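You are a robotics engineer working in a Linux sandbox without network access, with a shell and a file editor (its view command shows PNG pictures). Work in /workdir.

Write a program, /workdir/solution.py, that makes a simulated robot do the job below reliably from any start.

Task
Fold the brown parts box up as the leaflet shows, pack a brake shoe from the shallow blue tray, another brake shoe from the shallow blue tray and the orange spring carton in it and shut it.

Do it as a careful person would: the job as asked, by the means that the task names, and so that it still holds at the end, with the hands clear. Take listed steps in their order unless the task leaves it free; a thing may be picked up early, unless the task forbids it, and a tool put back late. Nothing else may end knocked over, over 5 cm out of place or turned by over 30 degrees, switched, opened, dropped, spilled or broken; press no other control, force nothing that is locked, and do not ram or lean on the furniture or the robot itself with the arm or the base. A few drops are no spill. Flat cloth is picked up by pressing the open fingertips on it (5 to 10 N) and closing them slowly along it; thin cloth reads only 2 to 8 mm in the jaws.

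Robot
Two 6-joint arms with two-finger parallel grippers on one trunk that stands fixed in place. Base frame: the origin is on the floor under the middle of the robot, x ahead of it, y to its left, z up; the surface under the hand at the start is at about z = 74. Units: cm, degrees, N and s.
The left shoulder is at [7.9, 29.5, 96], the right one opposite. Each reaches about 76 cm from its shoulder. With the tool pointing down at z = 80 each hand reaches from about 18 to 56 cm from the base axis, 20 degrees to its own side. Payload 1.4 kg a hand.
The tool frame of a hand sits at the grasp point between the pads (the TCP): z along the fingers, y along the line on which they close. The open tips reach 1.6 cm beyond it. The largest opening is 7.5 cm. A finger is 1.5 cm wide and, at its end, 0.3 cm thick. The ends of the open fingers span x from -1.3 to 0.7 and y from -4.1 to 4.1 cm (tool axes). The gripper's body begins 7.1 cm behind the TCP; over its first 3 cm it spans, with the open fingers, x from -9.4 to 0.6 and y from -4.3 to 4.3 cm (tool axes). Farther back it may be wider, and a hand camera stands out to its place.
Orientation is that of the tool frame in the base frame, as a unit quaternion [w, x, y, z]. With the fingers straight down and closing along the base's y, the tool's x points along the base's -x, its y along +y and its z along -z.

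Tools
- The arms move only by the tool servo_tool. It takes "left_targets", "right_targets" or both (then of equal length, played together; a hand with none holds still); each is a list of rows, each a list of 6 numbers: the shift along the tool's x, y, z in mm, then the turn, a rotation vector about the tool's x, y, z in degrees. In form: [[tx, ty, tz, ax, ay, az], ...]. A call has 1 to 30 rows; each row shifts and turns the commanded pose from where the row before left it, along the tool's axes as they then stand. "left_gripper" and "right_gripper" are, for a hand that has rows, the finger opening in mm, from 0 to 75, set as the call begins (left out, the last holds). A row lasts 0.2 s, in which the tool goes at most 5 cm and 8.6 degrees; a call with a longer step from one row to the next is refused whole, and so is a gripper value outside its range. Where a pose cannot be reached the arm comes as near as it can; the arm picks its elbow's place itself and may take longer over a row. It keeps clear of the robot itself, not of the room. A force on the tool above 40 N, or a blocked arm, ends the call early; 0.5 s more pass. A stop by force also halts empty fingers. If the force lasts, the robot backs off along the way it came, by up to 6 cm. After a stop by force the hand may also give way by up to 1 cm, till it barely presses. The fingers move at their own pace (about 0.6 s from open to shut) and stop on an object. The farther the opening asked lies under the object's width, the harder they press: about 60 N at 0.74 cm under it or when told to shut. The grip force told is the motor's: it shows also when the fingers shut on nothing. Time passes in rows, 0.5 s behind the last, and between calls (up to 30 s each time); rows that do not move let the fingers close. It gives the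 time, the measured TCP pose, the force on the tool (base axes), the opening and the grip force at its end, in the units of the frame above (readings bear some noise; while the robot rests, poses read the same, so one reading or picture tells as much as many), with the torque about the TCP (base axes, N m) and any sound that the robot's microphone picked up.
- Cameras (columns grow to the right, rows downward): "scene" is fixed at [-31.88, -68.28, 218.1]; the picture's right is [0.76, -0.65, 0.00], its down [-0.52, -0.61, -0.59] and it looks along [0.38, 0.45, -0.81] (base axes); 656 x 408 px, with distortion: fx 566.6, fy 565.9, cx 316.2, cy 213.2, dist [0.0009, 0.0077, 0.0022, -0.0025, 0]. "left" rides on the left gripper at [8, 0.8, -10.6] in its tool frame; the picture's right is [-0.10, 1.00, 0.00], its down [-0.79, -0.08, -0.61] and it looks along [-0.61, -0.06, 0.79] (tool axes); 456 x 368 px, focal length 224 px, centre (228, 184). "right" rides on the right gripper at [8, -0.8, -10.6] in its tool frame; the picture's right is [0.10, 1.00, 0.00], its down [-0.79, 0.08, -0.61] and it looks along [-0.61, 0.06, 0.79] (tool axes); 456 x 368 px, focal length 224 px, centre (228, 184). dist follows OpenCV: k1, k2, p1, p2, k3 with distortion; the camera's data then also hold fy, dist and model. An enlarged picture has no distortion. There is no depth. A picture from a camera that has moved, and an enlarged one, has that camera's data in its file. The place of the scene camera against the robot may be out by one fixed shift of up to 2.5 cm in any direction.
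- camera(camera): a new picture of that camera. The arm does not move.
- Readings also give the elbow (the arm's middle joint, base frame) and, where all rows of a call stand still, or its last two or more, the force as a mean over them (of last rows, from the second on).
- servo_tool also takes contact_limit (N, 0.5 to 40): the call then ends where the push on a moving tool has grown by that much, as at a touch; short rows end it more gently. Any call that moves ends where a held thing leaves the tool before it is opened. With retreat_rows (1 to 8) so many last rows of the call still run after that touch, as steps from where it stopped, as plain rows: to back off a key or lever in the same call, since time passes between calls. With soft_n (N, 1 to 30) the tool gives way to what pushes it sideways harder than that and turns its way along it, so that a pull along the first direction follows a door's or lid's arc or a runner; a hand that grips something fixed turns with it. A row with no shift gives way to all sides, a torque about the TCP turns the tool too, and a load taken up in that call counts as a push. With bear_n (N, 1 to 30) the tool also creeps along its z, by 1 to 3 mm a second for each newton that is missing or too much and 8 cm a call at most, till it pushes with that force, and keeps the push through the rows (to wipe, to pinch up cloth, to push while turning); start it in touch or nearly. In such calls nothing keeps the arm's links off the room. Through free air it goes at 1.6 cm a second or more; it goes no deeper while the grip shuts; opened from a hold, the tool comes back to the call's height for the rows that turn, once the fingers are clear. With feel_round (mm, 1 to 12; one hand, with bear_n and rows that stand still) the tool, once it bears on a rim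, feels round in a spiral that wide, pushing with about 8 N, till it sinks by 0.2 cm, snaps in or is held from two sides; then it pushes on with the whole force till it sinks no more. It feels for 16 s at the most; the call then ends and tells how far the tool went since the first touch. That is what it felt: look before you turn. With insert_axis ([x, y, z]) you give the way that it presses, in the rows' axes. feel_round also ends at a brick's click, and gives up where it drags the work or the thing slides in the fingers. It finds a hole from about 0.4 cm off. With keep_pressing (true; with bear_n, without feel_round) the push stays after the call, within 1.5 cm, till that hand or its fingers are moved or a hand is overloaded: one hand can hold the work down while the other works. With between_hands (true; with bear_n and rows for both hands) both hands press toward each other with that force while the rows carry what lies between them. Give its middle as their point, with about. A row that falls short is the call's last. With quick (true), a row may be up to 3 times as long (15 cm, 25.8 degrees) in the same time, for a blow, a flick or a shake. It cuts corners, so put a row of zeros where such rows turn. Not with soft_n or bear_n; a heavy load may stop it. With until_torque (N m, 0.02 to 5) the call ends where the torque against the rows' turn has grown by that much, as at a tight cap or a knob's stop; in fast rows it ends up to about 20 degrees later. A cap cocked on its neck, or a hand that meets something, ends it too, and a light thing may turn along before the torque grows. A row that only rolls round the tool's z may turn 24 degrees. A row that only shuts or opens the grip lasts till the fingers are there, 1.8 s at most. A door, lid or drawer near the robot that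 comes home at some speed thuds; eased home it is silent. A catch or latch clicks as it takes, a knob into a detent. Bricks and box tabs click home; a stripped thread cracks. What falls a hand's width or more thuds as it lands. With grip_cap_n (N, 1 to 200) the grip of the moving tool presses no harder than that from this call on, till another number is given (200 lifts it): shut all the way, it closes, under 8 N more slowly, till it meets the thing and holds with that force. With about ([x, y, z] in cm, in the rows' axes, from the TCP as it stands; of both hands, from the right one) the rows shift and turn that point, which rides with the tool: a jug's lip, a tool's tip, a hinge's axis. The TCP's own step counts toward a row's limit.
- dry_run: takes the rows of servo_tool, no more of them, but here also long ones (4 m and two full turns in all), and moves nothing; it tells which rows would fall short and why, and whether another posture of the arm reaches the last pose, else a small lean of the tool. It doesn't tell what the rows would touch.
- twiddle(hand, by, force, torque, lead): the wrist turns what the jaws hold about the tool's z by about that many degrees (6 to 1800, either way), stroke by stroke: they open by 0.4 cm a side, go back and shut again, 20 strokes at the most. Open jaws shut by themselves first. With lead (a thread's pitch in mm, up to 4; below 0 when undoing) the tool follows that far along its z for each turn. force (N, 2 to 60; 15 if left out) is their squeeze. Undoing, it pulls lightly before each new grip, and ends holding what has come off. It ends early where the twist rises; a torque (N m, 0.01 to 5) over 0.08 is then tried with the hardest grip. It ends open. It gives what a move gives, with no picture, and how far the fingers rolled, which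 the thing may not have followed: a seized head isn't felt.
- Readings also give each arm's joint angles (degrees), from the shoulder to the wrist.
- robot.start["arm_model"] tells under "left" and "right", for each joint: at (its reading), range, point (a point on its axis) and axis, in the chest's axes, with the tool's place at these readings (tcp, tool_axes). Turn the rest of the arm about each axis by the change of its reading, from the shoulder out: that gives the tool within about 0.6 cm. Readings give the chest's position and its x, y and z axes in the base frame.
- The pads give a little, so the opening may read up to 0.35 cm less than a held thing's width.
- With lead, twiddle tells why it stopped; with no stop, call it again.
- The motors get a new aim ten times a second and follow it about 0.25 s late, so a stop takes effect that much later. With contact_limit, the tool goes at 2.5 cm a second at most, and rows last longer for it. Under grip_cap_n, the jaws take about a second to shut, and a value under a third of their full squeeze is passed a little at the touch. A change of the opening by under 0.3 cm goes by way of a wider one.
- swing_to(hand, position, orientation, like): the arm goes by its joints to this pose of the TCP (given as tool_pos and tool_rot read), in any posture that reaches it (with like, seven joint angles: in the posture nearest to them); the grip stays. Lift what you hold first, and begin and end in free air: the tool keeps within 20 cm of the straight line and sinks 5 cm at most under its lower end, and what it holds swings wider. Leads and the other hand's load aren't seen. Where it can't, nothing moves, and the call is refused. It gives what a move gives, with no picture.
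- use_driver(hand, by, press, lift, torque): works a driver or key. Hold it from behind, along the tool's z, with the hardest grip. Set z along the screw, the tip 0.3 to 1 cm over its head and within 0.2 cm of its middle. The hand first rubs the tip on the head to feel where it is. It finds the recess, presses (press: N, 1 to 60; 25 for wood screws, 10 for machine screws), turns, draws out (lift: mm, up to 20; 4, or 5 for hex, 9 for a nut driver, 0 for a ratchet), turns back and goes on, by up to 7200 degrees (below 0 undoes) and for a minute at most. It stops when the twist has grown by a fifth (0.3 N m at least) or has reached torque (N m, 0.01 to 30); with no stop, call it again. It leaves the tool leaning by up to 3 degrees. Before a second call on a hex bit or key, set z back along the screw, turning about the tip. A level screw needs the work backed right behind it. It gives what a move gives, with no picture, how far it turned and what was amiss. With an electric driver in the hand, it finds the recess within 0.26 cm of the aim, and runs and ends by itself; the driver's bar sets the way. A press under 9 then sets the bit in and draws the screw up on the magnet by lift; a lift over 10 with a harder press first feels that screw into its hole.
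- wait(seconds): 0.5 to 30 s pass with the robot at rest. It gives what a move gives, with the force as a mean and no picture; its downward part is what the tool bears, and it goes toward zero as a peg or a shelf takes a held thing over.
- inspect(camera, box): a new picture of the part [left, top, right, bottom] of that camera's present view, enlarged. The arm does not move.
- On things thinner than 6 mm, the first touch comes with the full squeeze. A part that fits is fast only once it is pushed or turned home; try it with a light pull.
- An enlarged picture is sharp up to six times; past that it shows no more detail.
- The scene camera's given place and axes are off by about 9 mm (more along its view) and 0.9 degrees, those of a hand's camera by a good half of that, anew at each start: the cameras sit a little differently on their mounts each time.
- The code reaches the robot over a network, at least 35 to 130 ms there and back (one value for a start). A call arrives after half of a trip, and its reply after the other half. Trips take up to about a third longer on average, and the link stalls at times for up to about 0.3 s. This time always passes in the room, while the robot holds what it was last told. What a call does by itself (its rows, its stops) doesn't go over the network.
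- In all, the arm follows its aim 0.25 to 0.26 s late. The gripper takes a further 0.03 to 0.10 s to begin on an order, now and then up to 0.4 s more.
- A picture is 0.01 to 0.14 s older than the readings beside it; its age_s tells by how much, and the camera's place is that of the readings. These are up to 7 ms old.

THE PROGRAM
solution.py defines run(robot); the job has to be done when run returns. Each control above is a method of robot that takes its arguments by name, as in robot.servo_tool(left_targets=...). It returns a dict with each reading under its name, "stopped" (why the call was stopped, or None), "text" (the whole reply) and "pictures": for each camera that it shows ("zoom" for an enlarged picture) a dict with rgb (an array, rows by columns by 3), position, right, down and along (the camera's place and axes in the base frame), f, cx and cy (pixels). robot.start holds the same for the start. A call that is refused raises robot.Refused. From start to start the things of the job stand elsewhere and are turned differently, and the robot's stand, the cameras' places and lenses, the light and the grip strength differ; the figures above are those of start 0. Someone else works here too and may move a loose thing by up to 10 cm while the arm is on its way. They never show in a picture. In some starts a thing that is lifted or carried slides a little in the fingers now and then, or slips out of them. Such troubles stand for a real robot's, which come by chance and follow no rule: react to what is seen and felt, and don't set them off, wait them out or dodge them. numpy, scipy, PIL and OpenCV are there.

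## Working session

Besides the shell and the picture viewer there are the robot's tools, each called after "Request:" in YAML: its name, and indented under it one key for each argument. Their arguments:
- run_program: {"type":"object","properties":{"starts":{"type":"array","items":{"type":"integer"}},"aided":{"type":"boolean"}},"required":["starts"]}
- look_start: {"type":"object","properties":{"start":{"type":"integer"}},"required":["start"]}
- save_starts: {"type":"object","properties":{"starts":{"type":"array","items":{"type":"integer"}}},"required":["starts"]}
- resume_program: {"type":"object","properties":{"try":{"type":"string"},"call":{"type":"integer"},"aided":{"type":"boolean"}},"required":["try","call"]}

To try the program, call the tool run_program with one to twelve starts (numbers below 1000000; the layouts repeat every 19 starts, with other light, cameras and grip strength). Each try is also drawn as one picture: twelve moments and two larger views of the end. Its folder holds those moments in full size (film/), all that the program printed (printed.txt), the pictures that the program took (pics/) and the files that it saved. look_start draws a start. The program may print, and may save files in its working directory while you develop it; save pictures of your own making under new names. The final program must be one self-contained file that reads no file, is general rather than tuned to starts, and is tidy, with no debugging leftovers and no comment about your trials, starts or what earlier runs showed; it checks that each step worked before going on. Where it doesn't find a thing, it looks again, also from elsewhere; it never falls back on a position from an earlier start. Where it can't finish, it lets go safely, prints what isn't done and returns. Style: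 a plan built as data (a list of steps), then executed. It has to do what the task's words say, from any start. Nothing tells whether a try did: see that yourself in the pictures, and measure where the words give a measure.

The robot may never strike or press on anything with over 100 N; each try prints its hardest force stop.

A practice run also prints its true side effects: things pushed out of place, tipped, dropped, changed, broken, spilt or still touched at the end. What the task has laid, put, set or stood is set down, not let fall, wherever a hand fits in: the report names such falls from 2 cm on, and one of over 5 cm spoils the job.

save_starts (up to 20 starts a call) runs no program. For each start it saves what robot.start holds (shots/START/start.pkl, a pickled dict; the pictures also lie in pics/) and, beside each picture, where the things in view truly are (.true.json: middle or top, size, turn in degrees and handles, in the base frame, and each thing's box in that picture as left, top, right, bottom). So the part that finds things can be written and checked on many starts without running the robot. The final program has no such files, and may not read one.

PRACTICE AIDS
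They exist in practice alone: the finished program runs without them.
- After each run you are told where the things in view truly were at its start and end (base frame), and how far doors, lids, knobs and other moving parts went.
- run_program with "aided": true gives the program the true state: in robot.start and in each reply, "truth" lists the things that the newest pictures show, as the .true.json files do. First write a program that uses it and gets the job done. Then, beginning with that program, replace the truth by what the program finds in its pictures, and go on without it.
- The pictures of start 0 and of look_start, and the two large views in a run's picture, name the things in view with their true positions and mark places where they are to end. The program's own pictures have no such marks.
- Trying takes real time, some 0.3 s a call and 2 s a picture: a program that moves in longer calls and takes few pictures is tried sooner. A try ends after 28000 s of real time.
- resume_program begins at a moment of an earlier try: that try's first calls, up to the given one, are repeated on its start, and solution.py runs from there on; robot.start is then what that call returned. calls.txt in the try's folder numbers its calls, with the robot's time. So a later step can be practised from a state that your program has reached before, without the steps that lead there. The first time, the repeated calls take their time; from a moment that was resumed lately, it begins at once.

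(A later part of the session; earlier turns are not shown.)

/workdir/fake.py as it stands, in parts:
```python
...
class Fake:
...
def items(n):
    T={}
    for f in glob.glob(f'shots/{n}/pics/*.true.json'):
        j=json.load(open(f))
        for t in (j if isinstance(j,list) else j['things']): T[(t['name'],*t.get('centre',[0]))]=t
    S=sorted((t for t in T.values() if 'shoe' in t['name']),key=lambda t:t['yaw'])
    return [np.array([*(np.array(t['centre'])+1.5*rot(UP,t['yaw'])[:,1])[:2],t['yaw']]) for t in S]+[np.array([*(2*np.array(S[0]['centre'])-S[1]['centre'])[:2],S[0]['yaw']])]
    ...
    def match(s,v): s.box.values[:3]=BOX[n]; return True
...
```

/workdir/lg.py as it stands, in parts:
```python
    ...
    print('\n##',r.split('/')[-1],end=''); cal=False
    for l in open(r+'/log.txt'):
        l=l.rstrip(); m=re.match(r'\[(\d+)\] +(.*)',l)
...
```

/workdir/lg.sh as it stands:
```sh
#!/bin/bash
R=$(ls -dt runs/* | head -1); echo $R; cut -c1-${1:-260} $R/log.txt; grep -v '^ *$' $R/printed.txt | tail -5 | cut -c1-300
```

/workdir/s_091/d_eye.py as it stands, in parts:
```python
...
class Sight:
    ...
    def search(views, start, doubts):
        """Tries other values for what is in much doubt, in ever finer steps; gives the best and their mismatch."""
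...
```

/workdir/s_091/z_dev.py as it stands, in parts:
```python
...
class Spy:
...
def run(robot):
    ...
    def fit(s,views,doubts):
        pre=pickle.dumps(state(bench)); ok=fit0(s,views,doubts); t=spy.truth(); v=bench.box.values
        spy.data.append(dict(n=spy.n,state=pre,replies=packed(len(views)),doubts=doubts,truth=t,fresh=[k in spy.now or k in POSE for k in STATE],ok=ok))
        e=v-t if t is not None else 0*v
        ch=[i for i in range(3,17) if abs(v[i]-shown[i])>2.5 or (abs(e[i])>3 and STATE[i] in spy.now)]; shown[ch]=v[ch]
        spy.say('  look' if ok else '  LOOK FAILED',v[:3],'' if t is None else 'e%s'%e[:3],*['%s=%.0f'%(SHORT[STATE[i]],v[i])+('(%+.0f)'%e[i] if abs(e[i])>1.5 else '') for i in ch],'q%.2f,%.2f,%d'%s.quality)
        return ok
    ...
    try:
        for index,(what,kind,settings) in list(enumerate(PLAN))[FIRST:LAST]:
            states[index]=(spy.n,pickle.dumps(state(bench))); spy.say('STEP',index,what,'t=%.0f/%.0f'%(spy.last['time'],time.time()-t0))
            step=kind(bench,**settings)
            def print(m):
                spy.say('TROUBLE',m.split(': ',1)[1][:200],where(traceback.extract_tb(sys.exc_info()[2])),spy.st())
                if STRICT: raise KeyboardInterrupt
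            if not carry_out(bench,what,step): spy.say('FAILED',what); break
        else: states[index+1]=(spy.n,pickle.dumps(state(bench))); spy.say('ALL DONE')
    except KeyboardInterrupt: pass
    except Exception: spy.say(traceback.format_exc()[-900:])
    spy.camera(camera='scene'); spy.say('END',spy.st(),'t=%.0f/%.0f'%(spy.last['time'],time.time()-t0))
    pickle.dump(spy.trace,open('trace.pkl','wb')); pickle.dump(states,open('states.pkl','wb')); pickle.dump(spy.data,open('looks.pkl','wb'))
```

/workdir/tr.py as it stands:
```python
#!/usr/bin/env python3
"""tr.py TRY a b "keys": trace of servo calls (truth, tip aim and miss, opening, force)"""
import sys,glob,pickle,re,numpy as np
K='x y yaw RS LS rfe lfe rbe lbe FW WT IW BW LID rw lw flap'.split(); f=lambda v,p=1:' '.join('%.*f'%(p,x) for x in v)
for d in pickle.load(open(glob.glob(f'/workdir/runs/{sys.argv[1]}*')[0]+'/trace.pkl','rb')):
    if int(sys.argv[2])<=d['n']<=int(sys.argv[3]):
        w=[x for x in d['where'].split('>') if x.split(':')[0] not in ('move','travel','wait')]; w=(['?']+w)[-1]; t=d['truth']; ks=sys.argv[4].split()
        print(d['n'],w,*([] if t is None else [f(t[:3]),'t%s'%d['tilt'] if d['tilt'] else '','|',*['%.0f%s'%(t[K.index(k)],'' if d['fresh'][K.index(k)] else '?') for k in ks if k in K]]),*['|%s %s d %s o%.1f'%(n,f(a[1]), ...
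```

Request:
run_program:
  starts: [57,61,66,68,72,75]
  aided: true

```text
start 57: the program ran to its end; ended at 1383 s after 732 calls; force stops 2, the hardest at 40 N; side effects: none; picture: runs/093_start57/film.png
truly, at the start (base frame, cm): brown parts box middle [37.0, 21.0, 74.1], turned 15.0 degrees; brake shoe middle [42.2, -13.1, 75.4], turned -86.0 degrees; brown parts box inside top [37.0, 21.2, 74.3], turned 15.0 degrees; brake shoe middle [32.7, -13.1, 75.4], turned -93.0 degrees; orange spring carton middle [23.2, -13.2, 75.4], turned -93.0 degrees; shallow blue tray middle [32.7, -13.1, 74.5], turned -89.0 degrees; brown parts box left side middle [25.2, 18.0, 74.1], turned to 0.0 degrees (shut 90.0, open 0.0); brown parts box back wall middle [34.1, 32.4, 74.1], turned to -0.0 degrees (shut 90.0, open 0.0); brown parts box front wall middle [40.0, 9.7, 74.1], turned to -0.0 degrees (shut 90.0, open 0.0); brown parts box left back ear middle [22.3, 29.3, 74.1], turned to 0.0 degrees (shut 90.0, open 0.0); brown parts box left front ear middle [28.2, 6.6, 74.1], turned to -0.0 degrees (shut 90.0, open 0.0); brown parts box wall top middle [40.7, 6.9, 74.1], turned to -0.0 degrees (shut 90.0, open 0.0); brown parts box right side middle [48.9, 24.1, 74.1], turned to 0.0 degrees (shut 90.0, open 0.0); brown parts box inner wall middle [41.4, 4.1, 74.1], turned to -0.0 degrees (shut 90.0, open 0.0); brown parts box right back ear middle [45.9, 35.4, 74.1], turned to 0.0 degrees (shut 90.0, open 0.0); brown parts box right front ear middle [51.8, 12.7, 74.1], turned to -0.0 degrees (shut 90.0, open 0.0)
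truly, at the end (base frame, cm): brown parts box middle [35.4, 14.8, 74.1], turned -2.0 degrees; brake shoe middle [29.4, 13.6, 75.3], turned -94.0 degrees; brown parts box inside top [35.4, 15.0, 74.3], turned -2.0 degrees; brake shoe middle [34.6, 13.4, 75.3], turned -93.0 degrees; orange spring carton middle [40.4, 16.3, 75.3], turned -95.0 degrees; brown parts box wall top middle [35.1, 5.9, 79.3], turned to 83.0 degrees (shut 90.0, open 0.0); brown parts box right side middle [45.1, 14.4, 76.7], turned to 88.8 degrees (shut 90.0, open 0.0); brown parts box lid flap middle [36.5, 41.2, 90.4], turned to 51.4 degrees (shut 90.0, open 0.0); brown parts box inner wall middle [35.1, 6.3, 76.8], turned to 96.1 degrees (shut 90.0, open 0.0); brown parts box front wall middle [35.0, 5.6, 76.7], turned to 89.5 degrees (shut 90.0, open 0.0); brown parts box right back ear middle [42.6, 23.4, 76.8], turned to 88.0 degrees (shut 90.0, open 0.0); brown parts box left front ear middle [28.3, 6.2, 76.8], turned to 89.6 degrees (shut 90.0, open 0.0); brown parts box left side middle [25.7, 15.2, 76.7], turned to 88.9 degrees (shut 90.0, open 0.0); brown parts box back wall middle [35.9, 26.0, 75.7], turned to 38.0 degrees (shut 90.0, open 0.0); brown parts box left back ear middle [28.9, 24.0, 76.8], turned to 87.6 degrees (shut 90.0, open 0.0); brown parts box lid middle [36.2, 34.6, 82.8], turned to 1.6 degrees (shut 90.0, open 0.0)
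truly, parts that move: brown parts box left side turns from 90 (shut) to 0 (open) degrees: 0 at the start, 0 to 150 on the way, 88.9 at the end; brown parts box back wall turns from 90 (shut) to 0 (open) degrees: -0 at the start, -0.8 to 90.5 on the way, 38 at the end; brown parts box front wall turns from 90 (shut) to 0 (open) degrees: -0 at the start, -0.7 to 90.6 on the way, 89.5 at the end; brown parts box left back ear turns from 90 (shut) to 0 (open) degrees: 0 at the start, -36.4 to 147.8 on the way, 87.6 at the end; brown parts box left front ear turns from 90 (shut) to 0 (open) degrees: -0 at the start, -35.9 to 132.7 on the way, 89.6 at the end; brown parts box wall top turns from 90 (shut) to 0 (open) degrees: -0 at the start, -1.2 to 83.7 on the way, 83 at the end; brown parts box right side turns from 90 (shut) to 0 (open) degrees: 0 at the start, 0 to 153.2 on the way, 88.8 at the end; brown parts box inner wall turns from 90 (shut) to 0 (open) degrees: -0 at the start, -0 to 126.3 on the way, 96.1 at the end

start 61: the program ran to its end; ended at 1651 s after 866 calls; force stops 0; side effects: none; picture: runs/093_start61/film.png
truly, at the start (base frame, cm): brown parts box middle [35.9, 16.4, 74.1], turned -12.0 degrees; brake shoe middle [27.2, -23.4, 75.4], turned 88.0 degrees; brown parts box inside top [36.0, 16.6, 74.3], turned -12.0 degrees; brake shoe middle [36.7, -24.3, 75.4], turned 81.0 degrees; orange spring carton middle [46.1, -25.1, 75.4], turned 81.0 degrees; brown parts box front wall middle [33.6, 4.9, 74.1], turned to -0.0 degrees (shut 90.0, open 0.0); shallow blue tray middle [36.6, -24.3, 74.5], turned 85.0 degrees; brown parts box wall top middle [33.0, 2.1, 74.1], turned to -0.0 degrees (shut 90.0, open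 0.0); brown parts box left front ear middle [21.6, 7.4, 74.1], turned to -0.0 degrees (shut 90.0, open 0.0); brown parts box left side middle [24.0, 18.9, 74.1], turned to 0.0 degrees (shut 90.0, open 0.0); brown parts box inner wall middle [32.4, -0.7, 74.1], turned to -0.0 degrees (shut 90.0, open 0.0); brown parts box right front ear middle [45.5, 2.4, 74.1], turned to -0.0 degrees (shut 90.0, open 0.0); brown parts box right side middle [47.9, 13.9, 74.1], turned to 0.0 degrees (shut 90.0, open 0.0); brown parts box back wall middle [38.3, 27.9, 74.1], turned to -0.0 degrees (shut 90.0, open 0.0); brown parts box left back ear middle [26.4, 30.3, 74.1], turned to 0.0 degrees (shut 90.0, open 0.0); brown parts box right back ear middle [50.2, 25.4, 74.1], turned to 0.0 degrees (shut 90.0, open 0.0)
truly, at the end (base frame, cm): brown parts box middle [34.8, 14.0, 74.1], turned -3.0 degrees; brake shoe middle [28.6, 12.8, 75.3], turned -99.0 degrees; brown parts box inside top [34.8, 14.2, 74.3], turned -3.0 degrees; brake shoe middle [28.8, 13.4, 77.3], turned -96.0 degrees; orange spring carton middle [46.1, -25.1, 75.4], turned 81.0 degrees; brown parts box lid flap middle [36.3, 39.9, 91.0], turned to 51.7 degrees (shut 90.0, open 0.0); brown parts box wall top middle [34.3, 5.2, 79.3], turned to 84.3 degrees (shut 90.0, open 0.0); brown parts box front wall middle [34.3, 4.9, 76.7], turned to 89.5 degrees (shut 90.0, open 0.0); brown parts box inner wall middle [34.3, 5.6, 76.8], turned to 94.9 degrees (shut 90.0, open 0.0); brown parts box left front ear middle [27.5, 5.6, 76.8], turned to 89.6 degrees (shut 90.0, open 0.0); brown parts box lid middle [35.9, 33.6, 83.1], turned to 2.7 degrees (shut 90.0, open 0.0); brown parts box left lid wing middle [26.7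, 33.1, 84.8], turned to 89.9 degrees (shut 90.0, open 0.0); brown parts box right lid wing middle [45.1, 32.0, 84.8], turned to 90.2 degrees (shut 90.0, open 0.0); brown parts box left side middle [25.1, 14.6, 76.7], turned to 88.9 degrees (shut 90.0, open 0.0); brown parts box right side middle [44.5, 13.5, 76.7], turned to 89.3 degrees (shut 90.0, open 0.0); shallow blue tray middle [36.6, -24.3, 74.5], turned 85.0 degrees
truly, parts that move: brown parts box front wall turns from 90 (shut) to 0 (open) degrees: -0 at the start, -1.1 to 90.6 on the way, 89.5 at the end; brown parts box wall top turns from 90 (shut) to 0 (open) degrees: -0 at the start, -0.7 to 85 on the way, 84.3 at the end; brown parts box left front ear turns from 90 (shut) to 0 (open) degrees: -0 at the start, -36.8 to 134.9 on the way, 89.6 at the end; brown parts box left side turns from 90 (shut) to 0 (open) degrees: 0 at the start, 0 to 150.2 on the way, 88.9 at the end; brown parts box inner wall turns from 90 (shut) to 0 (open) degrees: -0 at the start, -0 to 124.2 on the way, 94.9 at the end; brown parts box right front ear turns from 90 (shut) to 0 (open) degrees: -0 at the start, -47.1 to 146.5 on the way, 89.6 at the end; brown parts box right side turns from 90 (shut) to 0 (open) degrees: 0 at the start, 0 to 152.8 on the way, 89.3 at the end; brown parts box back wall turns from 90 (shut) to 0 (open) degrees: -0 at the start, -1.7 to 90.5 on the way, 38.9 at the end

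start 66: the program ran to its end; ended at 1648 s after 885 calls; force stops 1, the hardest at 40 N; side effects: none; picture: runs/093_start66/film.png
truly, at the start (base frame, cm): brown parts box middle [33.6, 25.7, 74.1], turned 12.0 degrees; brake shoe middle [45.1, -12.4, 75.4], turned -81.0 degrees; brown parts box inside top [33.6, 25.8, 74.3], turned 12.0 degrees; brake shoe middle [35.7, -13.4, 75.4], turned -88.0 degrees; orange spring carton middle [26.3, -14.5, 75.4], turned -88.0 degrees; green t-shirt middle [30.6, -48.3, 79.3], its own corners (two of the hem, then the upper outer ends) [[37.1, -47.4, 74.6], [35.9, -44.8, 74.5], [39.2, -48.5, 74.5], [32.7, -37.6, 79.8]], the middle of its top edge [27.3, -44.6, 84.7], 11% lying open; large white tub middle [43.5, -49.0, 78.2], turned -90.0 degrees; brown parts box left side middle [21.7, 23.0, 74.1], turned to 0.0 degrees (shut 90.0, open 0.0); brown parts box left front ear middle [24.2, 11.6, 74.1], turned to -0.0 degrees (shut 90.0, open 0.0); brown parts box front wall middle [36.1, 14.2, 74.1], turned to -0.0 degrees (shut 90.0, open 0.0); brown parts box wall top middle [36.8, 11.4, 74.1], turned to -0.0 degrees (shut 90.0, open 0.0); brown parts box inner wall middle [37.4, 8.6, 74.1], turned to -0.0 degrees (shut 90.0, open 0.0); brown parts box left back ear middle [19.2, 34.4, 74.1], turned to 0.0 degrees (shut 90.0, open 0.0); red t-shirt middle [54.4, -48.4, 79.3], its own corners (two of the hem, then the upper outer ends) [[53.4, -41.9, 74.6], [50.8, -43.1, 74.5], [54.5, -39.8, 74.5], [43.7, -46.3, 79.8]], the middle of its top edge [50.7, -51.7, 84.7], 11% lying open; brown parts box back wall middle [31.1, 37.1, 74.1], turned to -0.0 degrees (shut 90.0, open 0.0); brown parts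 box right side middle [45.5, 28.3, 74.1], turned to 0.0 degrees (shut 90.0, open 0.0)
truly, at the end (base frame, cm): brown parts box middle [35.7, 14.7, 74.1], turned -3.0 degrees; brake shoe middle [29.8, 13.6, 75.3], turned -93.0 degrees; brown parts box inside top [35.7, 14.9, 74.3], turned -3.0 degrees; brake shoe middle [35.0, 13.5, 75.3], turned -91.0 degrees; orange spring carton middle [40.8, 16.0, 75.3], turned -93.0 degrees; brown parts box wall top middle [35.3, 5.9, 79.3], turned to 83.1 degrees (shut 90.0, open 0.0); brown parts box right side middle [45.4, 14.2, 76.7], turned to 88.8 degrees (shut 90.0, open 0.0); brown parts box lid flap middle [37.1, 41.0, 90.6], turned to 51.9 degrees (shut 90.0, open 0.0); brown parts box inner wall middle [35.3, 6.3, 76.8], turned to 96.1 degrees (shut 90.0, open 0.0); brown parts box front wall middle [35.2, 5.5, 76.7], turned to 89.5 degrees (shut 90.0, open 0.0); brown parts box right back ear middle [43.0, 23.3, 76.8], turned to 87.6 degrees (shut 90.0, open 0.0); brown parts box left front ear middle [28.5, 6.2, 76.7], turned to 89.6 degrees (shut 90.0, open 0.0); brown parts box left side middle [26.1, 15.2, 76.7], turned to 89.7 degrees (shut 90.0, open 0.0); brown parts box back wall middle [36.3, 25.9, 75.8], turned to 38.6 degrees (shut 90.0, open 0.0); brown parts box left back ear middle [29.4, 24.0, 76.7], turned to 87.6 degrees (shut 90.0, open 0.0); brown parts box right lid wing middle [45.9, 32.9, 84.7], turned to 90.4 degrees (shut 90.0, open 0.0)
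truly, parts that move: brown parts box left side turns from 90 (shut) to 0 (open) degrees: 0 at the start, 0 to 149.9 on the way, 89.7 at the end; brown parts box left front ear turns from 90 (shut) to 0 (open) degrees: -0 at the start, -35.3 to 136 on the way, 89.6 at the end; brown parts box front wall turns from 90 (shut) to 0 (open) degrees: -0 at the start, -1.3 to 93.5 on the way, 89.5 at the end; brown parts box wall top turns from 90 (shut) to 0 (open) degrees: -0 at the start, -0.8 to 84.6 on the way, 83.1 at the end; brown parts box inner wall turns from 90 (shut) to 0 (open) degrees: -0 at the start, -0 to 139.1 on the way, 96.1 at the end; brown parts box left back ear turns from 90 (shut) to 0 (open) degrees: 0 at the start, -35.8 to 147.7 on the way, 87.6 at the end; brown parts box back wall turns from 90 (shut) to 0 (open) degrees: -0 at the start, -0.8 to 90.5 on the way, 38.6 at the end; brown parts box right side turns from 90 (shut) to 0 (open) degrees: 0 at the start, 0 to 153.4 on the way, 88.8 at the end

start 68: the program ran to its end; ended at 1037 s after 481 calls; force stops 0; side effects: none; picture: runs/093_start68/film.png
truly, at the start (base frame, cm): brown parts box middle [45.2, 24.8, 74.1], turned 31.0 degrees; brake shoe middle [47.0, -11.4, 75.4], turned -106.0 degrees; brown parts box inside top [45.1, 25.0, 74.3], turned 31.0 degrees; brake shoe middle [56.3, -13.4, 75.4], turned -99.0 degrees; orange spring carton middle [37.7, -9.4, 75.4], turned -106.0 degrees; green t-shirt middle [45.5, -48.3, 79.3], its own corners (two of the hem, then the upper outer ends) [[52.1, -47.4, 74.6], [50.9, -44.8, 74.5], [54.2, -48.5, 74.5], [47.7, -37.7, 79.8]], the middle of its top edge [42.3, -44.6, 84.7], 11% lying open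; brown parts box back wall middle [39.1, 34.9, 74.1], turned to -0.0 degrees (shut 90.0, open 0.0); brown parts box left side middle [34.8, 18.5, 74.1], turned to 0.0 degrees (shut 90.0, open 0.0); brown parts box left back ear middle [28.7, 28.4, 74.1], turned to 0.0 degrees (shut 90.0, open 0.0); brown parts box front wall middle [51.3, 14.8, 74.1], turned to -0.0 degrees (shut 90.0, open 0.0); brown parts box right side middle [55.6, 31.2, 74.1], turned to 0.0 degrees (shut 90.0, open 0.0); brown parts box left front ear middle [40.9, 8.5, 74.1], turned to -0.0 degrees (shut 90.0, open 0.0); brown parts box right back ear middle [49.5, 41.2, 74.1], turned to 0.0 degrees (shut 90.0, open 0.0); brown parts box lid middle [33.3, 44.4, 74.1], turned to -0.0 degrees (shut 90.0, open 0.0); brown parts box left lid wing middle [23.5, 38.9, 74.1], turned to 0.0 degrees (shut 90.0, open 0.0); brown parts box wall top middle [52.8, 12.4, 74.1], turned to -0.0 degrees (shut 90.0, open 0.0)
truly, at the end (base frame, cm): brown parts box middle [36.2, 14.3, 74.1], turned -3.0 degrees; brake shoe middle [47.0, -11.5, 75.4], turned -106.0 degrees; brown parts box inside top [36.2, 14.4, 74.3], turned -3.0 degrees; brake shoe middle [56.3, -13.4, 75.4], turned -99.0 degrees; orange spring carton middle [37.7, -9.5, 75.4], turned -106.0 degrees; brown parts box lid flap middle [37.7, 39.8, 91.4], turned to 50.9 degrees (shut 90.0, open 0.0); brown parts box lid middle [37.3, 33.6, 83.4], turned to 3.1 degrees (shut 90.0, open 0.0); brown parts box left lid wing middle [28.1, 33.1, 85.0], turned to 90.0 degrees (shut 90.0, open 0.0); brown parts box right lid wing middle [46.5, 32.0, 85.0], turned to 89.4 degrees (shut 90.0, open 0.0); brown parts box wall top middle [35.6, 5.4,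 79.3], turned to 85.0 degrees (shut 90.0, open 0.0); shallow blue tray middle [47.0, -11.5, 74.5], turned -102.0 degrees; brown parts box left front ear middle [28.9, 5.9, 76.8], turned to 89.6 degrees (shut 90.0, open 0.0); brown parts box front wall middle [35.6, 5.1, 76.7], turned to 89.5 degrees (shut 90.0, open 0.0); brown parts box inner wall middle [35.7, 5.8, 76.8], turned to 94.2 degrees (shut 90.0, open 0.0); brown parts box back wall middle [36.8, 25.4, 75.8], turned to 40.1 degrees (shut 90.0, open 0.0); brown parts box left back ear middle [29.9, 23.6, 76.8], turned to 87.4 degrees (shut 90.0, open 0.0)
truly, parts that move: brown parts box back wall turns from 90 (shut) to 0 (open) degrees: -0 at the start, -1.8 to 90.5 on the way, 40.1 at the end; brown parts box left side turns from 90 (shut) to 0 (open) degrees: 0 at the start, 0 to 149.9 on the way, 88.9 at the end; brown parts box left back ear turns from 90 (shut) to 0 (open) degrees: 0 at the start, -41.5 to 147.3 on the way, 87.4 at the end; brown parts box front wall turns from 90 (shut) to 0 (open) degrees: -0 at the start, -2.1 to 90.6 on the way, 89.5 at the end; brown parts box right side turns from 90 (shut) to 0 (open) degrees: 0 at the start, 0 to 153.1 on the way, 89.4 at the end; brown parts box left front ear turns from 90 (shut) to 0 (open) degrees: -0 at the start, -41.5 to 134.1 on the way, 89.6 at the end; brown parts box right back ear turns from 90 (shut) to 0 (open) degrees: 0 at the start, -48.2 to 147.8 on the way, 87.7 at the end; brown parts box lid turns from 90 (shut) to 0 (open) degrees: -0 at the start, -0.6 to 16.4 on the way, 3.1 at the end

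start 72: the program ran to its end; ended at 2021 s after 920 calls; force stops 0; side effects: none; picture: runs/093_start72/film.png
truly, at the start (base frame, cm): brown parts box middle [28.7, 26.6, 74.1], turned 19.0 degrees; brake shoe middle [30.4, -14.8, 75.4], turned -178.0 degrees; brown parts box inside top [28.6, 26.8, 74.3], turned 19.0 degrees; brake shoe middle [31.4, -24.2, 75.4], turned -171.0 degrees; orange spring carton middle [29.4, -5.4, 75.4], turned -178.0 degrees; shallow blue tray middle [30.4, -14.8, 74.5], turned -174.0 degrees; brown parts box inner wall middle [34.4, 10.1, 74.1], turned to 0.0 degrees (shut 90.0, open 0.0); brown parts box left front ear middle [21.0, 11.5, 74.1], turned to -0.0 degrees (shut 90.0, open 0.0); brown parts box wall top middle [33.5, 12.8, 74.1], turned to -0.0 degrees (shut 90.0, open 0.0); brown parts box front wall middle [32.5, 15.5, 74.1], turned to -0.0 degrees (shut 90.0, open 0.0); brown parts box right side middle [40.2, 30.6, 74.1], turned to 0.0 degrees (shut 90.0, open 0.0); brown parts box left side middle [17.1, 22.6, 74.1], turned to 0.0 degrees (shut 90.0, open 0.0); brown parts box right front ear middle [44.0, 19.5, 74.1], turned to -0.0 degrees (shut 90.0, open 0.0); brown parts box back wall middle [24.8, 37.7, 74.1], turned to -0.0 degrees (shut 90.0, open 0.0); brown parts box right back ear middle [36.4, 41.7, 74.1], turned to 0.0 degrees (shut 90.0, open 0.0); brown parts box lid middle [21.2, 48.3, 74.1], turned to -0.0 degrees (shut 90.0, open 0.0)
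truly, at the end (base frame, cm): brown parts box middle [34.0, 20.7, 74.2], turned 1.0 degrees; brake shoe middle [30.7, -16.3, 75.4], turned -179.0 degrees; brown parts box inside top [34.0, 20.9, 74.3], turned 1.0 degrees; brake shoe middle [31.6, -25.8, 75.4], turned -172.0 degrees; orange spring carton middle [29.8, -6.9, 75.4], turned -179.0 degrees; brown parts box left lid wing middle [24.3, 43.8, 76.1], turned to 86.0 degrees (shut 90.0, open 0.0); brown parts box lid middle [33.6, 43.6, 74.1], turned to 0.0 degrees (shut 90.0, open 0.0); brown parts box left back ear middle [27.0, 29.6, 76.7], turned to 85.5 degrees (shut 90.0, open 0.0); brown parts box lid flap middle [33.4, 54.4, 74.2], turned to 0.2 degrees (shut 90.0, open 0.0); brown parts box back wall middle [33.8, 32.4, 74.2], turned to -0.0 degrees (shut 90.0, open 0.0); shallow blue tray middle [30.7, -16.4, 74.5], turned -175.0 degrees; brown parts box right back ear middle [40.7, 29.9, 76.7], turned to 85.2 degrees (shut 90.0, open 0.0); brown parts box right lid wing middle [44.8, 44.2, 74.2], turned to 0.0 degrees (shut 90.0, open 0.0); brown parts box left side middle [24.3, 20.5, 76.7], turned to 89.3 degrees (shut 90.0, open 0.0); brown parts box wall top middle [34.2, 11.8, 79.2], turned to 91.4 degrees (shut 90.0, open 0.0); brown parts box front wall middle [34.2, 11.5, 76.7], turned to 89.4 degrees (shut 90.0, open 0.0)
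truly, parts that move: brown parts box inner wall turns from 90 (shut) to 0 (open) degrees: 0 at the start, 0 to 130.1 on the way, 87.4 at the end; brown parts box left front ear turns from 90 (shut) to 0 (open) degrees: -0 at the start, -36.4 to 129.6 on the way, 89.6 at the end; brown parts box wall top turns from 90 (shut) to 0 (open) degrees: -0 at the start, -1.3 to 95 on the way, 91.4 at the end; brown parts box front wall turns from 90 (shut) to 0 (open) degrees: -0 at the start, -0.7 to 90.7 on the way, 89.4 at the end; brown parts box right side turns from 90 (shut) to 0 (open) degrees: 0 at the start, 0 to 152.5 on the way, 89.8 at the end; brown parts box left side turns from 90 (shut) to 0 (open) degrees: 0 at the start, -0.2 to 150.1 on the way, 89.3 at the end; brown parts box right front ear turns from 90 (shut) to 0 (open) degrees: -0 at the start, -45.8 to 147.1 on the way, 89.6 at the end; brown parts box back wall turns from 90 (shut) to 0 (open) degrees: -0 at the start, -1 to 0.8 on the way, -0 at the end

start 75: the program ran to its end; ended at 1286 s after 670 calls; force stops 0; side effects: none; picture: runs/093_start75/film.png
truly, at the start (base frame, cm): brown parts box middle [40.8, 26.2, 74.1], turned 1.0 degrees; brake shoe middle [54.9, -7.6, 75.4], turned 88.0 degrees; brown parts box inside top [40.8, 26.4, 74.3], turned 1.0 degrees; brake shoe middle [45.4, -7.9, 75.4], turned 95.0 degrees; orange spring carton middle [64.3, -7.3, 75.4], turned 88.0 degrees; green t-shirt middle [40.5, -43.3, 79.3], its own corners (two of the hem, then the upper outer ends) [[47.1, -42.4, 74.6], [45.9, -39.8, 74.5], [49.2, -43.5, 74.5], [42.7, -32.7, 79.8]], the middle of its top edge [37.3, -39.6, 84.7], 11% lying open; brown parts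 box left front ear middle [28.9, 14.2, 74.1], turned to -0.0 degrees (shut 90.0, open 0.0); brown parts box front wall middle [41.1, 14.5, 74.1], turned to -0.0 degrees (shut 90.0, open 0.0); brown parts box left side middle [28.6, 25.9, 74.1], turned to 0.0 degrees (shut 90.0, open 0.0); brown parts box wall top middle [41.2, 11.6, 74.1], turned to -0.0 degrees (shut 90.0, open 0.0); brown parts box inner wall middle [41.3, 8.8, 74.1], turned to -0.0 degrees (shut 90.0, open 0.0); brown parts box left back ear middle [28.3, 37.6, 74.1], turned to 0.0 degrees (shut 90.0, open 0.0); brown parts box right front ear middle [53.3, 14.8, 74.1], turned to -0.0 degrees (shut 90.0, open 0.0); brown parts box back wall middle [40.5, 38.0, 74.1], turned to -0.0 degrees (shut 90.0, open 0.0); brown parts box right side middle [53.0, 26.5, 74.1], turned to 0.0 degrees (shut 90.0, open 0.0); large white tub middle [53.5, -44.0, 78.2], turned -90.0 degrees
truly, at the end (base frame, cm): brown parts box middle [33.8, 14.5, 74.1], turned -3.0 degrees; brake shoe middle [28.1, 13.7, 75.3], turned -91.0 degrees; brown parts box inside top [33.8, 14.7, 74.3], turned -3.0 degrees; brake shoe middle [39.5, 12.1, 75.3], turned 82.0 degrees; orange spring carton middle [64.3, -7.3, 75.4], turned 88.0 degrees; brown parts box wall top middle [33.4, 5.7, 79.3], turned to 86.2 degrees (shut 90.0, open 0.0); brown parts box left front ear middle [26.6, 6.0, 76.8], turned to 89.6 degrees (shut 90.0, open 0.0); brown parts box inner wall middle [33.4, 6.0, 76.8], turned to 92.9 degrees (shut 90.0, open 0.0); brown parts box front wall middle [33.4, 5.3, 76.7], turned to 89.4 degrees (shut 90.0, open 0.0); brown parts box lid flap middle [35.1, 40.8, 90.6], turned to 51.3 degrees (shut 90.0, open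 0.0); brown parts box left side middle [24.1, 15.0, 76.7], turned to 89.0 degrees (shut 90.0, open 0.0); brown parts box right front ear middle [40.1, 5.3, 76.7], turned to 89.6 degrees (shut 90.0, open 0.0); brown parts box left back ear middle [27.4, 23.8, 76.7], turned to 87.0 degrees (shut 90.0, open 0.0); brown parts box right side middle [43.5, 14.0, 76.7], turned to 89.3 degrees (shut 90.0, open 0.0); brown parts box back wall middle [34.4, 25.7, 75.7], turned to 37.8 degrees (shut 90.0, open 0.0); brown parts box right back ear middle [41.1, 23.1, 76.7], turned to 88.2 degrees (shut 90.0, open 0.0)
truly, parts that move: brown parts box left front ear turns from 90 (shut) to 0 (open) degrees: -0 at the start, -41.6 to 131.7 on the way, 89.6 at the end; brown parts box front wall turns from 90 (shut) to 0 (open) degrees: -0 at the start, -1.4 to 90.7 on the way, 89.4 at the end; brown parts box left side turns from 90 (shut) to 0 (open) degrees: 0 at the start, 0 to 149.9 on the way, 89 at the end; brown parts box wall top turns from 90 (shut) to 0 (open) degrees: -0 at the start, -0.7 to 87.4 on the way, 86.2 at the end; brown parts box inner wall turns from 90 (shut) to 0 (open) degrees: -0 at the start, -0 to 124.5 on the way, 92.9 at the end; brown parts box left back ear turns from 90 (shut) to 0 (open) degrees: 0 at the start, -41.6 to 146.7 on the way, 87 at the end; brown parts box right front ear turns from 90 (shut) to 0 (open) degrees: -0 at the start, -46.5 to 147.3 on the way, 89.6 at the end; brown parts box back wall turns from 90 (shut) to 0 (open) degrees: -0 at the start, -1.3 to 90.5 on the way, 37.8 at the end
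```

```bash
cd /workdir && cat > sm.py <<'EOF'
#!/usr/bin/env python3
"""sm.py RUN [width]: calls per step, troubles"""
import sys,glob,re
W=int(sys.argv[2]) if len(sys.argv)>2 else 150
for d in sorted(glob.glob(f'/workdir/runs/{sys.argv[1]}*')):
    L=open(d+'/log.txt').read().split('\n'); S=[(int(m[2]),int(m[1])) for l in L if (m:=re.match(r'\[(\d+)\] STEP (\d+)',l))]; end=int(re.findall(r'\[(\d+)\] END','\n'.join(L))[-1])
    print(d.split('/')[-1],'DONE' if any('ALL DONE' in l for l in L) else 'FAIL',' '.join('%d:%d'%(s,b-a) for (s,a),(_,b) in zip(S,S[1:]+[(0,end)])),'| lookfail',[int(l[1:l.index(']')]) for l in L if 'LOOK FAILED' in l][:10])
    last=None
    for l in L:
        if re.search('TROUBLE|LOST|Error|thud|crack',l):
            k=l.split(']',1)[-1][:60]
            if k!=last: print('    ',re.sub(r'\(the readings.*?(?= act| prep| surv)','',l)[:W])
            last=k
EOF
chmod +x sm.py; ./sm.py 093 190
```

```text
093_start57 FAIL 0:5 1:23 2:42 3:76 4:28 5:20 6:29 7:14 8:9 9:19 10:25 11:44 12:84 13:59 14:29 15:39 16:21 17:32 18:134 | lookfail [618, 618, 654, 654, 690, 690, 726, 726]
     [122] TROUBLE the left arm was halted: stopped in row 1 (left hand): the force on the tool passed its limit at 40 N  act:1117>grip:1031>move:276 [37.4 22.6  1.4] t0 RS=49 LS=49
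     [376] TROUBLE the left arm was halted: stopped in row 2 (left hand): the force on the tool passed its limit at 40 N  act:1115>stroke:1018>move:276 [39.5 20.6  0.6] t0 RS=90 LS=89 rfe?=90 lfe
     [409] TROUBLE the left arm was halted: stopped in row 20 (left hand): the arm was blocked; the commanded pose is now the measured one act:1120>roll:1061>move:276 [25.7 20.4 -3.2] t0 RS=90 LS
     [618] TROUBLE the box does not look as it should act:1547>check:1656>look:814 [35.4 14.8 -2.4] t0 RS=89 LS=89 rfe?=90 lfe=90 rbe=88 lbe=88 FW=90 WT=83 IW=96 BW=38 LID=2 rw?=90 lw?=90 flap=51
093_start61 FAIL 0:5 1:23 2:42 3:54 4:28 5:20 6:16 7:14 8:9 9:19 10:25 11:44 12:126 13:54 14:29 15:55 16:303 | lookfail []
     [416] TROUBLE the left arm was halted: stopped in row 20 (left hand): the arm was blocked; the commanded pose is now the measured one act:1120>roll:1061>move:276 [25.4 19.9 -4.2] t0 RS=89 LS
     [722] TROUBLE the right arm was halted: row 9 (row 9: joint 4 at its end (1 is at the shoulder); short by 0.4 cm and 1.0 degrees) act:1541>find:1561>travel:292>move:276 [34.8 14.  -3.2] t0 R
093_start66 FAIL 0:5 1:25 2:53 3:54 4:45 5:20 6:64 7:16 8:9 9:19 10:25 11:165 12:64 13:60 14:29 15:50 16:21 17:23 18:138 | lookfail [361, 361, 423, 423, 773, 773, 807, 807, 843, 843]
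     [146] TROUBLE the left arm was halted: stopped in row 6 (left hand): the force on the tool passed its limit at 40 N  act:1115>stroke:1008>move:276 [36.8 22.  -0.2] t0 RS=33 LS=89 lfe=-17 lbe
     [773] TROUBLE the box does not look as it should act:1547>check:1656>look:814 [35.6 14.7 -3.1] t0 RS=90 LS=90 rfe=90 lfe=90 rbe=88 lbe=88 FW=90 WT=83 IW=96 BW=39 LID?=2 rw?=90 lw?=89 flap=52
093_start68 FAIL 0:5 1:23 2:0 3:55 4:54 5:20 6:29 7:14 8:10 9:19 10:25 11:41 12:55 13:42 14:29 15:60 | lookfail []
093_start72 FAIL 0:5 1:23 2:41 3:80 4:28 5:20 6:29 7:14 8:9 9:19 10:25 11:69 12:558 | lookfail []
     [315] TROUBLE the right arm was halted: row 1 (row 1: the arm can't take that pose from this posture; short by 0.0 cm and 3.0 degrees) act:1225>pinch:1261>move:276 [37.2 23.3  7.8] t0 RS=86 
093_start75 FAIL 0:5 1:23 2:0 3:59 4:42 5:24 6:16 7:14 8:10 9:19 10:25 11:44 12:67 13:42 14:29 15:45 16:206 | lookfail [546, 546, 584, 584, 626, 626, 664, 664]
     [546] TROUBLE the box does not look as it should act:1547>check:1656>look:814 [33.8 14.5 -3.1] t0 RS=89 LS=89 rfe=90 lfe=90 rbe=88 lbe=87 FW=89 WT=86 IW=93 BW=38 LID?=2 rw?=90 lw?=90 flap=51
```

```bash
cd /workdir && cat > st.py <<'EOF'
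#!/usr/bin/env python3
"""st.py RUNS: every stroke: step, angle before -> peak -> after"""
import sys,glob,pickle,re,numpy as np
K='x y yaw RS LS rfe lfe rbe lbe FW WT IW BW LID rw lw flap'.split(); P={2:'RS',3:'LS',4:'RS',6:'IW',12:'lw',13:'rw',14:'flap'}
for run in sys.argv[1].split(','):
  for d in sorted(glob.glob(f'/workdir/runs/{run}*')):
    S=[(int(m[2]),int(m[1])) for l in open(d+'/log.txt') if (m:=re.match(r'\[(\d+)\] STEP (\d+)',l))]
    T=pickle.load(open(d+'/trace.pkl','rb')); out={}; cur=None
    for e in T:
        if e['truth'] is None: continue
        st=max(s for s,n in S if n<e['n']); w=e['where']
        if st not in P: continue
        k='s' if 'stroke' in w else 'g' if re.search('grip:|carry|roll|release',w) else None; a=e['truth'][K.index(P[st])]
        if k and (cur is None or cur[0]!=k): cur=[k,a,a,a]; out.setdefault(st,[]).append(cur)
        if cur: cur[2]=max(cur[2],a); cur[3]=a
        if not k: cur=None
    print(d.split('/')[-1],*['%s:'%P[s]+','.join('%s%.0f'%(c[0]*(c[0]=='g'),c[3]) for c in v[:12]) for s,v in out.items()])
EOF
chmod +x st.py; ./st.py 091,093
```

```text
091_start38 RS:23,38,60,g60 LS:21,35,57,g89 RS:54,g89 IW:19
091_start42 RS:21,37,58,g58 LS:14,32,47,g63,g89 RS:57,g89 IW:7,22 lw:g0,1,22,36,60,g90 rw:14,34,60,g90 flap:24,40
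091_start47 RS:24,39,g48 LS:6,27,40,g63,g89 RS:56,g89 IW:18 lw:g0
091_start49 LS:4,21,35,54,g89 RS:22,38,g63,g90 IW:18 lw:g-0,0,0,0,0,1,0,5,26,38,g90 rw:23,39,62,g91 flap:23,40
091_start53 RS:21,38,g45 LS:8,28,39,g89 RS:57,g89 IW:19
091_start56 LS:8,26,38,56,g89 RS:22,38,60,g89 IW:19
093_start57 RS:26,45,g49 LS:20,40,49,g49,g89 RS:50,g89 IW:8,24 lw:g0,25,43,g89,g90 rw:21,36,52,g90 flap:27,47
093_start61 RS:25,44,g50 LS:26,44,g64,g89 RS:51,g89 IW:20 lw:g0,0,0,0,25,46,g64,g90,g90 rw:14,37,51,g90 flap:27,46
093_start66 RS:17,38,50,g50 LS:25,44,g64,g89 RS:33,51,g89 IW:13,14,14,26 lw:16,39,52,g90 rw:13,28,52,g90 flap:27,47
093_start68 LS:8,28,44,g89 RS:27,46,g64,g89 IW:14,30 lw:g0,25,42,g90 rw:27,46,g90 flap:26,47
093_start72 RS:24,45,g50 LS:0,0,22,42,g63,g89 RS:50,g89 IW:9,26 lw:g0,9,27,48,g90,g90,g90,g89,g90,g89,g90,g90
093_start75 LS:22,40,48,g89 RS:25,45,g89 IW:17 lw:g0,26,45,g63,g90 rw:27,46,g90 flap:26,46
```

```bash
cd /workdir && lg(){ awk -v a="$2" -v b="$3" '{n=substr($1,2)+0; if(n>=a&&n<=b)print}' runs/$1/log.txt | cut -c1-${4:-170}; }; declare -f lg > lg.sh; lg 093_start72 180 480
```

```text
[182]   look [37.2 22.7  0.1] e[ 1.2 -0.7 -1.8] q1.00,0.97,253
[184]   look [37.1 22.7  0.2] e[ 1.1 -0.7 -1.7] rbe=-24 q0.99,0.97,302
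[186]   look [37.1 22.7  0.2] e[ 1.1 -0.7 -1.6] q1.00,0.94,216
[188]   look [37.1 22.6  0.2] e[ 1.1 -0.8 -1.7] q0.99,0.95,175
[190]   look [37.1 22.6  0.3] e[ 1.1 -0.8 -1.6] q1.00,0.93,262
[192]   look [37.1 22.6  0.2] e[ 1.1 -0.8 -1.6] lbe=-17 q1.00,0.97,295
[194]   look [37.1 22.7  0.2] e[ 1.1 -0.7 -1.6] q1.00,0.87,149
[196]   look [37.2 22.7  0.3] e[ 1.2 -0.7 -1.6] q1.00,0.95,215
[197] STEP 6 break in the inner wall t=374/349
[200]   look [37.2 22.6  0.2] e[ 1.2 -0.8 -1.6] q1.00,0.95,305
[213]   look [37.3 22.4  0.3] e[ 1.2 -0.8 -1.5] IW=8 q0.99,0.95,312
[226]   look [37.3 22.1  0.4] e[ 1.2 -0.8 -1.5] IW=24(-2) q0.99,0.95,312
[226] STEP 7 turn in the right back ear t=424/400
[228]   look [37.1 22.1  0.7] e[ 1.  -0.8 -1.2] lbe=-15(+3) q1.00,0.86,113
[240]   look [37.3 22.3  0.5] e[ 1.1 -0.6 -1.5] RS=86 rbe=83(-3) q1.00,0.92,133
[240] STEP 8 turn in the left back ear t=467/449
[249]   look [37.1 22.2  0.4] e[ 0.9 -0.6 -1.1] LS=85 lbe=86 q1.00,0.98,244
[249] STEP 9 turn in the right front ear t=497/492
[259]   look [37.8 22.  -0.1] e[ 1.3 -0.8 -1.3] rfe=3 q0.99,0.97,126
[268]   look [37.8 22.  -0.1] e[ 1.3 -0.8 -1.3] rfe=92(+7) q0.99,0.88,103
[268] STEP 10 turn in the left front ear t=547/550
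[272]   look [37.7 22.  -0.1] e[ 1.2 -0.8 -1.2] rfe=92(+7) q1.00,0.92,199
[284]   look [37.5 22.2 -0.4] e[ 1.  -0.6 -1.4] rfe=92(+6) lfe=45 q0.99,0.94,121
[293]   look [38.3 22.8  6.3] e[ 1.1 -0.6 -1.4] rfe=89(+3) lfe=77 q1.00,0.86,149
[293] STEP 11 roll the front wall over and lock its tabs t=612/617
[297]   look [38.3 22.6  6.2] e[ 1.1 -0.8 -1.6] rfe=89(+4) rbe=87 q1.00,0.94,248
[315] TROUBLE the right arm was halted: row 1 (row 1: the arm can't take that pose from this posture; short by 0.0 cm and 3.0 degrees) act:1225>pinch:1261>move:276 [37.2 
[325]   look [38.3 22.7  6.2] e[ 1.  -0.6 -1.7] rfe=77(-11) lfe=74(-10) FW=52 WT=1(-13) IW=75(+9) q1.00,0.94,449
[328]   look [38.2 22.8  6.3] e[ 0.9 -0.5 -1.5] rfe=77(-11) lfe=76(-8) WT=1(-13) IW=76(+10) q1.00,0.92,368
[347]   look [38.1 22.6  6.4] e[ 0.8 -0.7 -1.2] RS=87(-3) LS=86(-4) rfe=78(-12) lfe=76(-14) FW=89(-2) WT=59 IW=122 q1.00,0.65,41
[354]    HEARD click, click
[362]   look [38.4 22.7  6.3] e[ 1.1 -0.5 -1.2] RS=90 LS=89 rfe=89 lfe=89 WT=84(-9) IW=97(+11) q1.00,0.92,440
[362] STEP 12 fold up the left wing t=744/744
[366]   look [38.5 22.5  6.1] e[ 1.2 -0.7 -1.5] WT=84(-10) IW=96(+11) q1.00,0.93,398
[369]    held 1.54
[374]   look [38.5 20.1  0. ] e[ 1.1 -0.6 -1.8] WT=84(-10) IW=96(+11) q1.00,0.95,402
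[378]   look [38.2 19.9  0.2] e[ 0.8 -0.8 -1.6] WT=84(-10) q1.00,0.96,379
[394]   look [38.3 19.9 -0. ] e[ 0.8 -0.8 -1.5] WT=84(-10) lw=8 q1.00,0.95,369
[407]   look [38.2 19.9  0.1] e[ 0.9 -0.8 -1.1] WT=84(-9) lw=27 q1.00,0.96,376
[423]   look [38.2 19.7 -0. ] e[ 0.9 -0.8 -1.3] WT=84(-9) lw=48 q1.00,0.94,367
[426]    held 1.85
[435]   look [35.2 20.1  0.2] e[ 0.9 -0.8 -1.4] WT=84(-9) lw=84(-5) q1.00,0.88,360
[438]    held 1.69
[447]   look [35.  19.9 -0. ] e[ 0.8 -0.8 -1.5] WT=84(-9) lw=85(-5) q1.00,0.87,351
[450]    held 1.61
[459]   look [35.  19.9  0. ] e[ 0.8 -0.7 -1.2] WT=84(-9) lw=85(-5) q1.00,0.87,353
[462]    held 1.6
[471]   look [35.2 20.   0.1] e[ 0.9 -0.8 -1.4] WT=84(-9) lw=85(-5) q1.00,0.89,363
[474]    held 1.68
```

```bash
cd /workdir && ./tr.py 093_start57 118 124 "LS F" | cut -c1-120; echo; ./tr.py 093_start57 369 377 "lw F" | cut -c1-120;  echo; ./tr.py 093_start57 404 412 "lw F r" | cut -c1-130; echo;  ./tr.py 093_start61 412 417 "lw F r" | cut -c1-130; echo; ./tr.py 093_start66 143 147 "RS F r" | cut -c1-130; for n in 1008 1018 1031; do sed -n ${n}p solution.py; done
```

```text
118 grip:1026 36.7 22.7 0.1  | 49 |L -11.7 -0.0 1.0 d -0.1 -0.1 -0.1 o5.1 F 0 -0 0
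119 grip:1031 37.4 22.6 1.2  | 53 |L -11.7 -0.0 1.0 d 1.0 -0.2 0.4 o2.5 F 1 -1 2
120 loosen:339 37.4 22.6 1.4  | 49 |L -11.7 -0.0 1.0 d 0.6 -0.2 0.3 o3.5 F 0 -0 1
121 recover:349 37.4 22.6 1.4  | 49 |L -11.7 -0.0 1.0 d -0.0 0.3 2.9 o3.5 F 0 -0 -3
122 resync:330 37.4 22.6 1.4  | 49
123 loosen:339 37.4 22.6 1.4  | 49 |L -11.8 0.3 3.9 d -0.0 -0.0 0.0 o4.5 F -0 -0 1
124 recover:349 37.4 22.6 1.4  | 49 |L -11.8 0.3 3.9 d -0.2 0.1 2.8 o4.5 F -0 -0 -2

369 stroke:1011 39.5 20.6 0.6  | 27 |L -9.4 23.9 0.2 d 0.3 -0.1 -0.0 o3.7 F -0 0 13
370 stroke:1014 39.5 20.6 0.8  | 80 |L -9.4 23.9 0.2 d 0.4 -0.1 0.2 o3.4 F -2 -0 11
371 stroke:1016 39.5 20.6 0.8  | 80
372 stroke:1017 39.5 20.6 0.8  | 57 |L -9.4 23.9 0.2 d 0.3 -0.0 0.2 o3.4 F 0 -1 14
373 stroke:1018 39.5 20.6 1.0  | 44 |L -9.7 23.9 5.2 d -1.5 -0.1 -3.7 o4.0 F -0 1 -0
374 loosen:339 39.5 20.6 0.6  | 43 |L -9.7 23.9 5.2 d -1.4 0.0 -3.8 o4.9 F 1 1 1
375 recover:349 39.5 20.6 0.6  | 43 |L -9.7 23.9 5.2 d -1.2 0.2 -1.5 o5.0 F 2 0 -1
376 resync:330 39.5 20.6 0.6  | 43
377 loosen:339 39.5 20.6 0.6  | 43 |L -10.9 24.1 3.7 d 0.0 -0.0 0.0 o5.9 F -0 -0 -1

404 grip:1031 35.6 20.1 0.8  | 90 |L -9.6 23.9 1.9 d -0.1 -0.1 -0.1 o0.2 F 0 0 -1 r -0 -0 0
405 carry:1040 38.5 20.4 0.2  | 90 |L -9.2 23.9 1.9 d -0.2 -0.1 -0.0 o0.2 F -3 -1 0 r -0 0 -0
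406 roll:1061 25.3 20.8 -1.5 t1 | 152 |L -21.7 23.9 0.7 d 1.3 0.8 0.5 o0.2 F 3 1 0 r -0 -6 -2
407 loosen:339 25.4 20.7 -1.5  | 124 |L -21.7 23.9 0.7 d 1.0 0.7 1.0 o2.5 F -0 1 1 r -1 -5 -2
408 recover:349 25.7 20.4 -3.2  | 91 |L -21.7 23.9 0.7 d 0.8 0.6 3.2 o2.5 F 2 1 -1 r 0 -6 -2
409 resync:330 25.7 20.4 -3.2  | 90
410 loosen:339 25.7 20.4 -3.2  | 90 |L -20.9 24.6 3.8 d 0.0 0.0 0.0 o3.5 F -0 -1 -0 r 0 0 0
411 recover:349 25.7 20.4 -3.2  | 90 |L -20.9 24.6 3.8 d -0.0 -0.2 2.8 o3.5 F 1 1 -2 r -0 0 -0
412 resync:330 25.7 20.4 -3.2  | 90

412 carry:1040 38.2 19.5 -0.8  | 90 |L -9.2 23.9 1.9 d -0.2 -0.2 -0.1 o0.2 F -2 -0 -1 r -0 0 -0
413 roll:1061 25.1 20.2 -3.0 t1 | 151 |L -21.7 23.9 0.7 d 1.4 0.8 0.5 o0.2 F 3 -0 1 r -0 -6 -2
414 loosen:339 25.1 20.1 -3.0  | 123 |L -21.7 23.9 0.7 d 1.1 0.7 1.1 o2.5 F -1 2 1 r -1 -5 -2
415 recover:349 25.4 19.9 -4.2  | 90 |L -21.7 23.9 0.7 d 1.0 0.8 3.3 o2.5 F -0 1 -1 r 0 -5 -2
416 resync:330 25.4 19.9 -4.2  | 90
417 loosen:339 25.4 19.9 -4.2  | 90 |L -20.6 24.7 3.9 d 0.0 -0.0 0.0 o3.5 F -0 0 -1 r 0 0 -0

143 stroke:1008 36.8 22.0 -0.2  | 33 |L 11.8 -4.0 0.1 d -0.6 0.1 0.2 o5.9 F 2 -0 1 r 0 1 0
144 loosen:339 36.8 22.0 -0.2  | 33 |L 11.8 -4.0 0.1 d -1.0 0.1 0.3 o6.9 F -1 -0 2 r 0 2 0
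145 recover:349 36.8 22.0 -0.2  | 33 |L 11.8 -4.0 0.1 d -0.8 0.1 2.6 o6.9 F -0 0 -0 r 0 1 0
146 resync:330 36.8 22.0 -0.2  | 33
147 recover:349 36.8 22.0 -0.2  | 33 |L 11.0 -4.0 2.7 d -0.2 0.1 2.6 o6.9 F 0 -0 -0 r 0 0 -0
        arm.move(aim(span / 2, 0.12, start, down=3), pace=0.12, rest=1)
        arm.move(aim(0.1, 0.25, top - 24, inner, 2), aim(span / 2 - 1.5, self.depth + 1, top - 34), grip=span + 1)
            arm.move(grip=0, rest=1)
```

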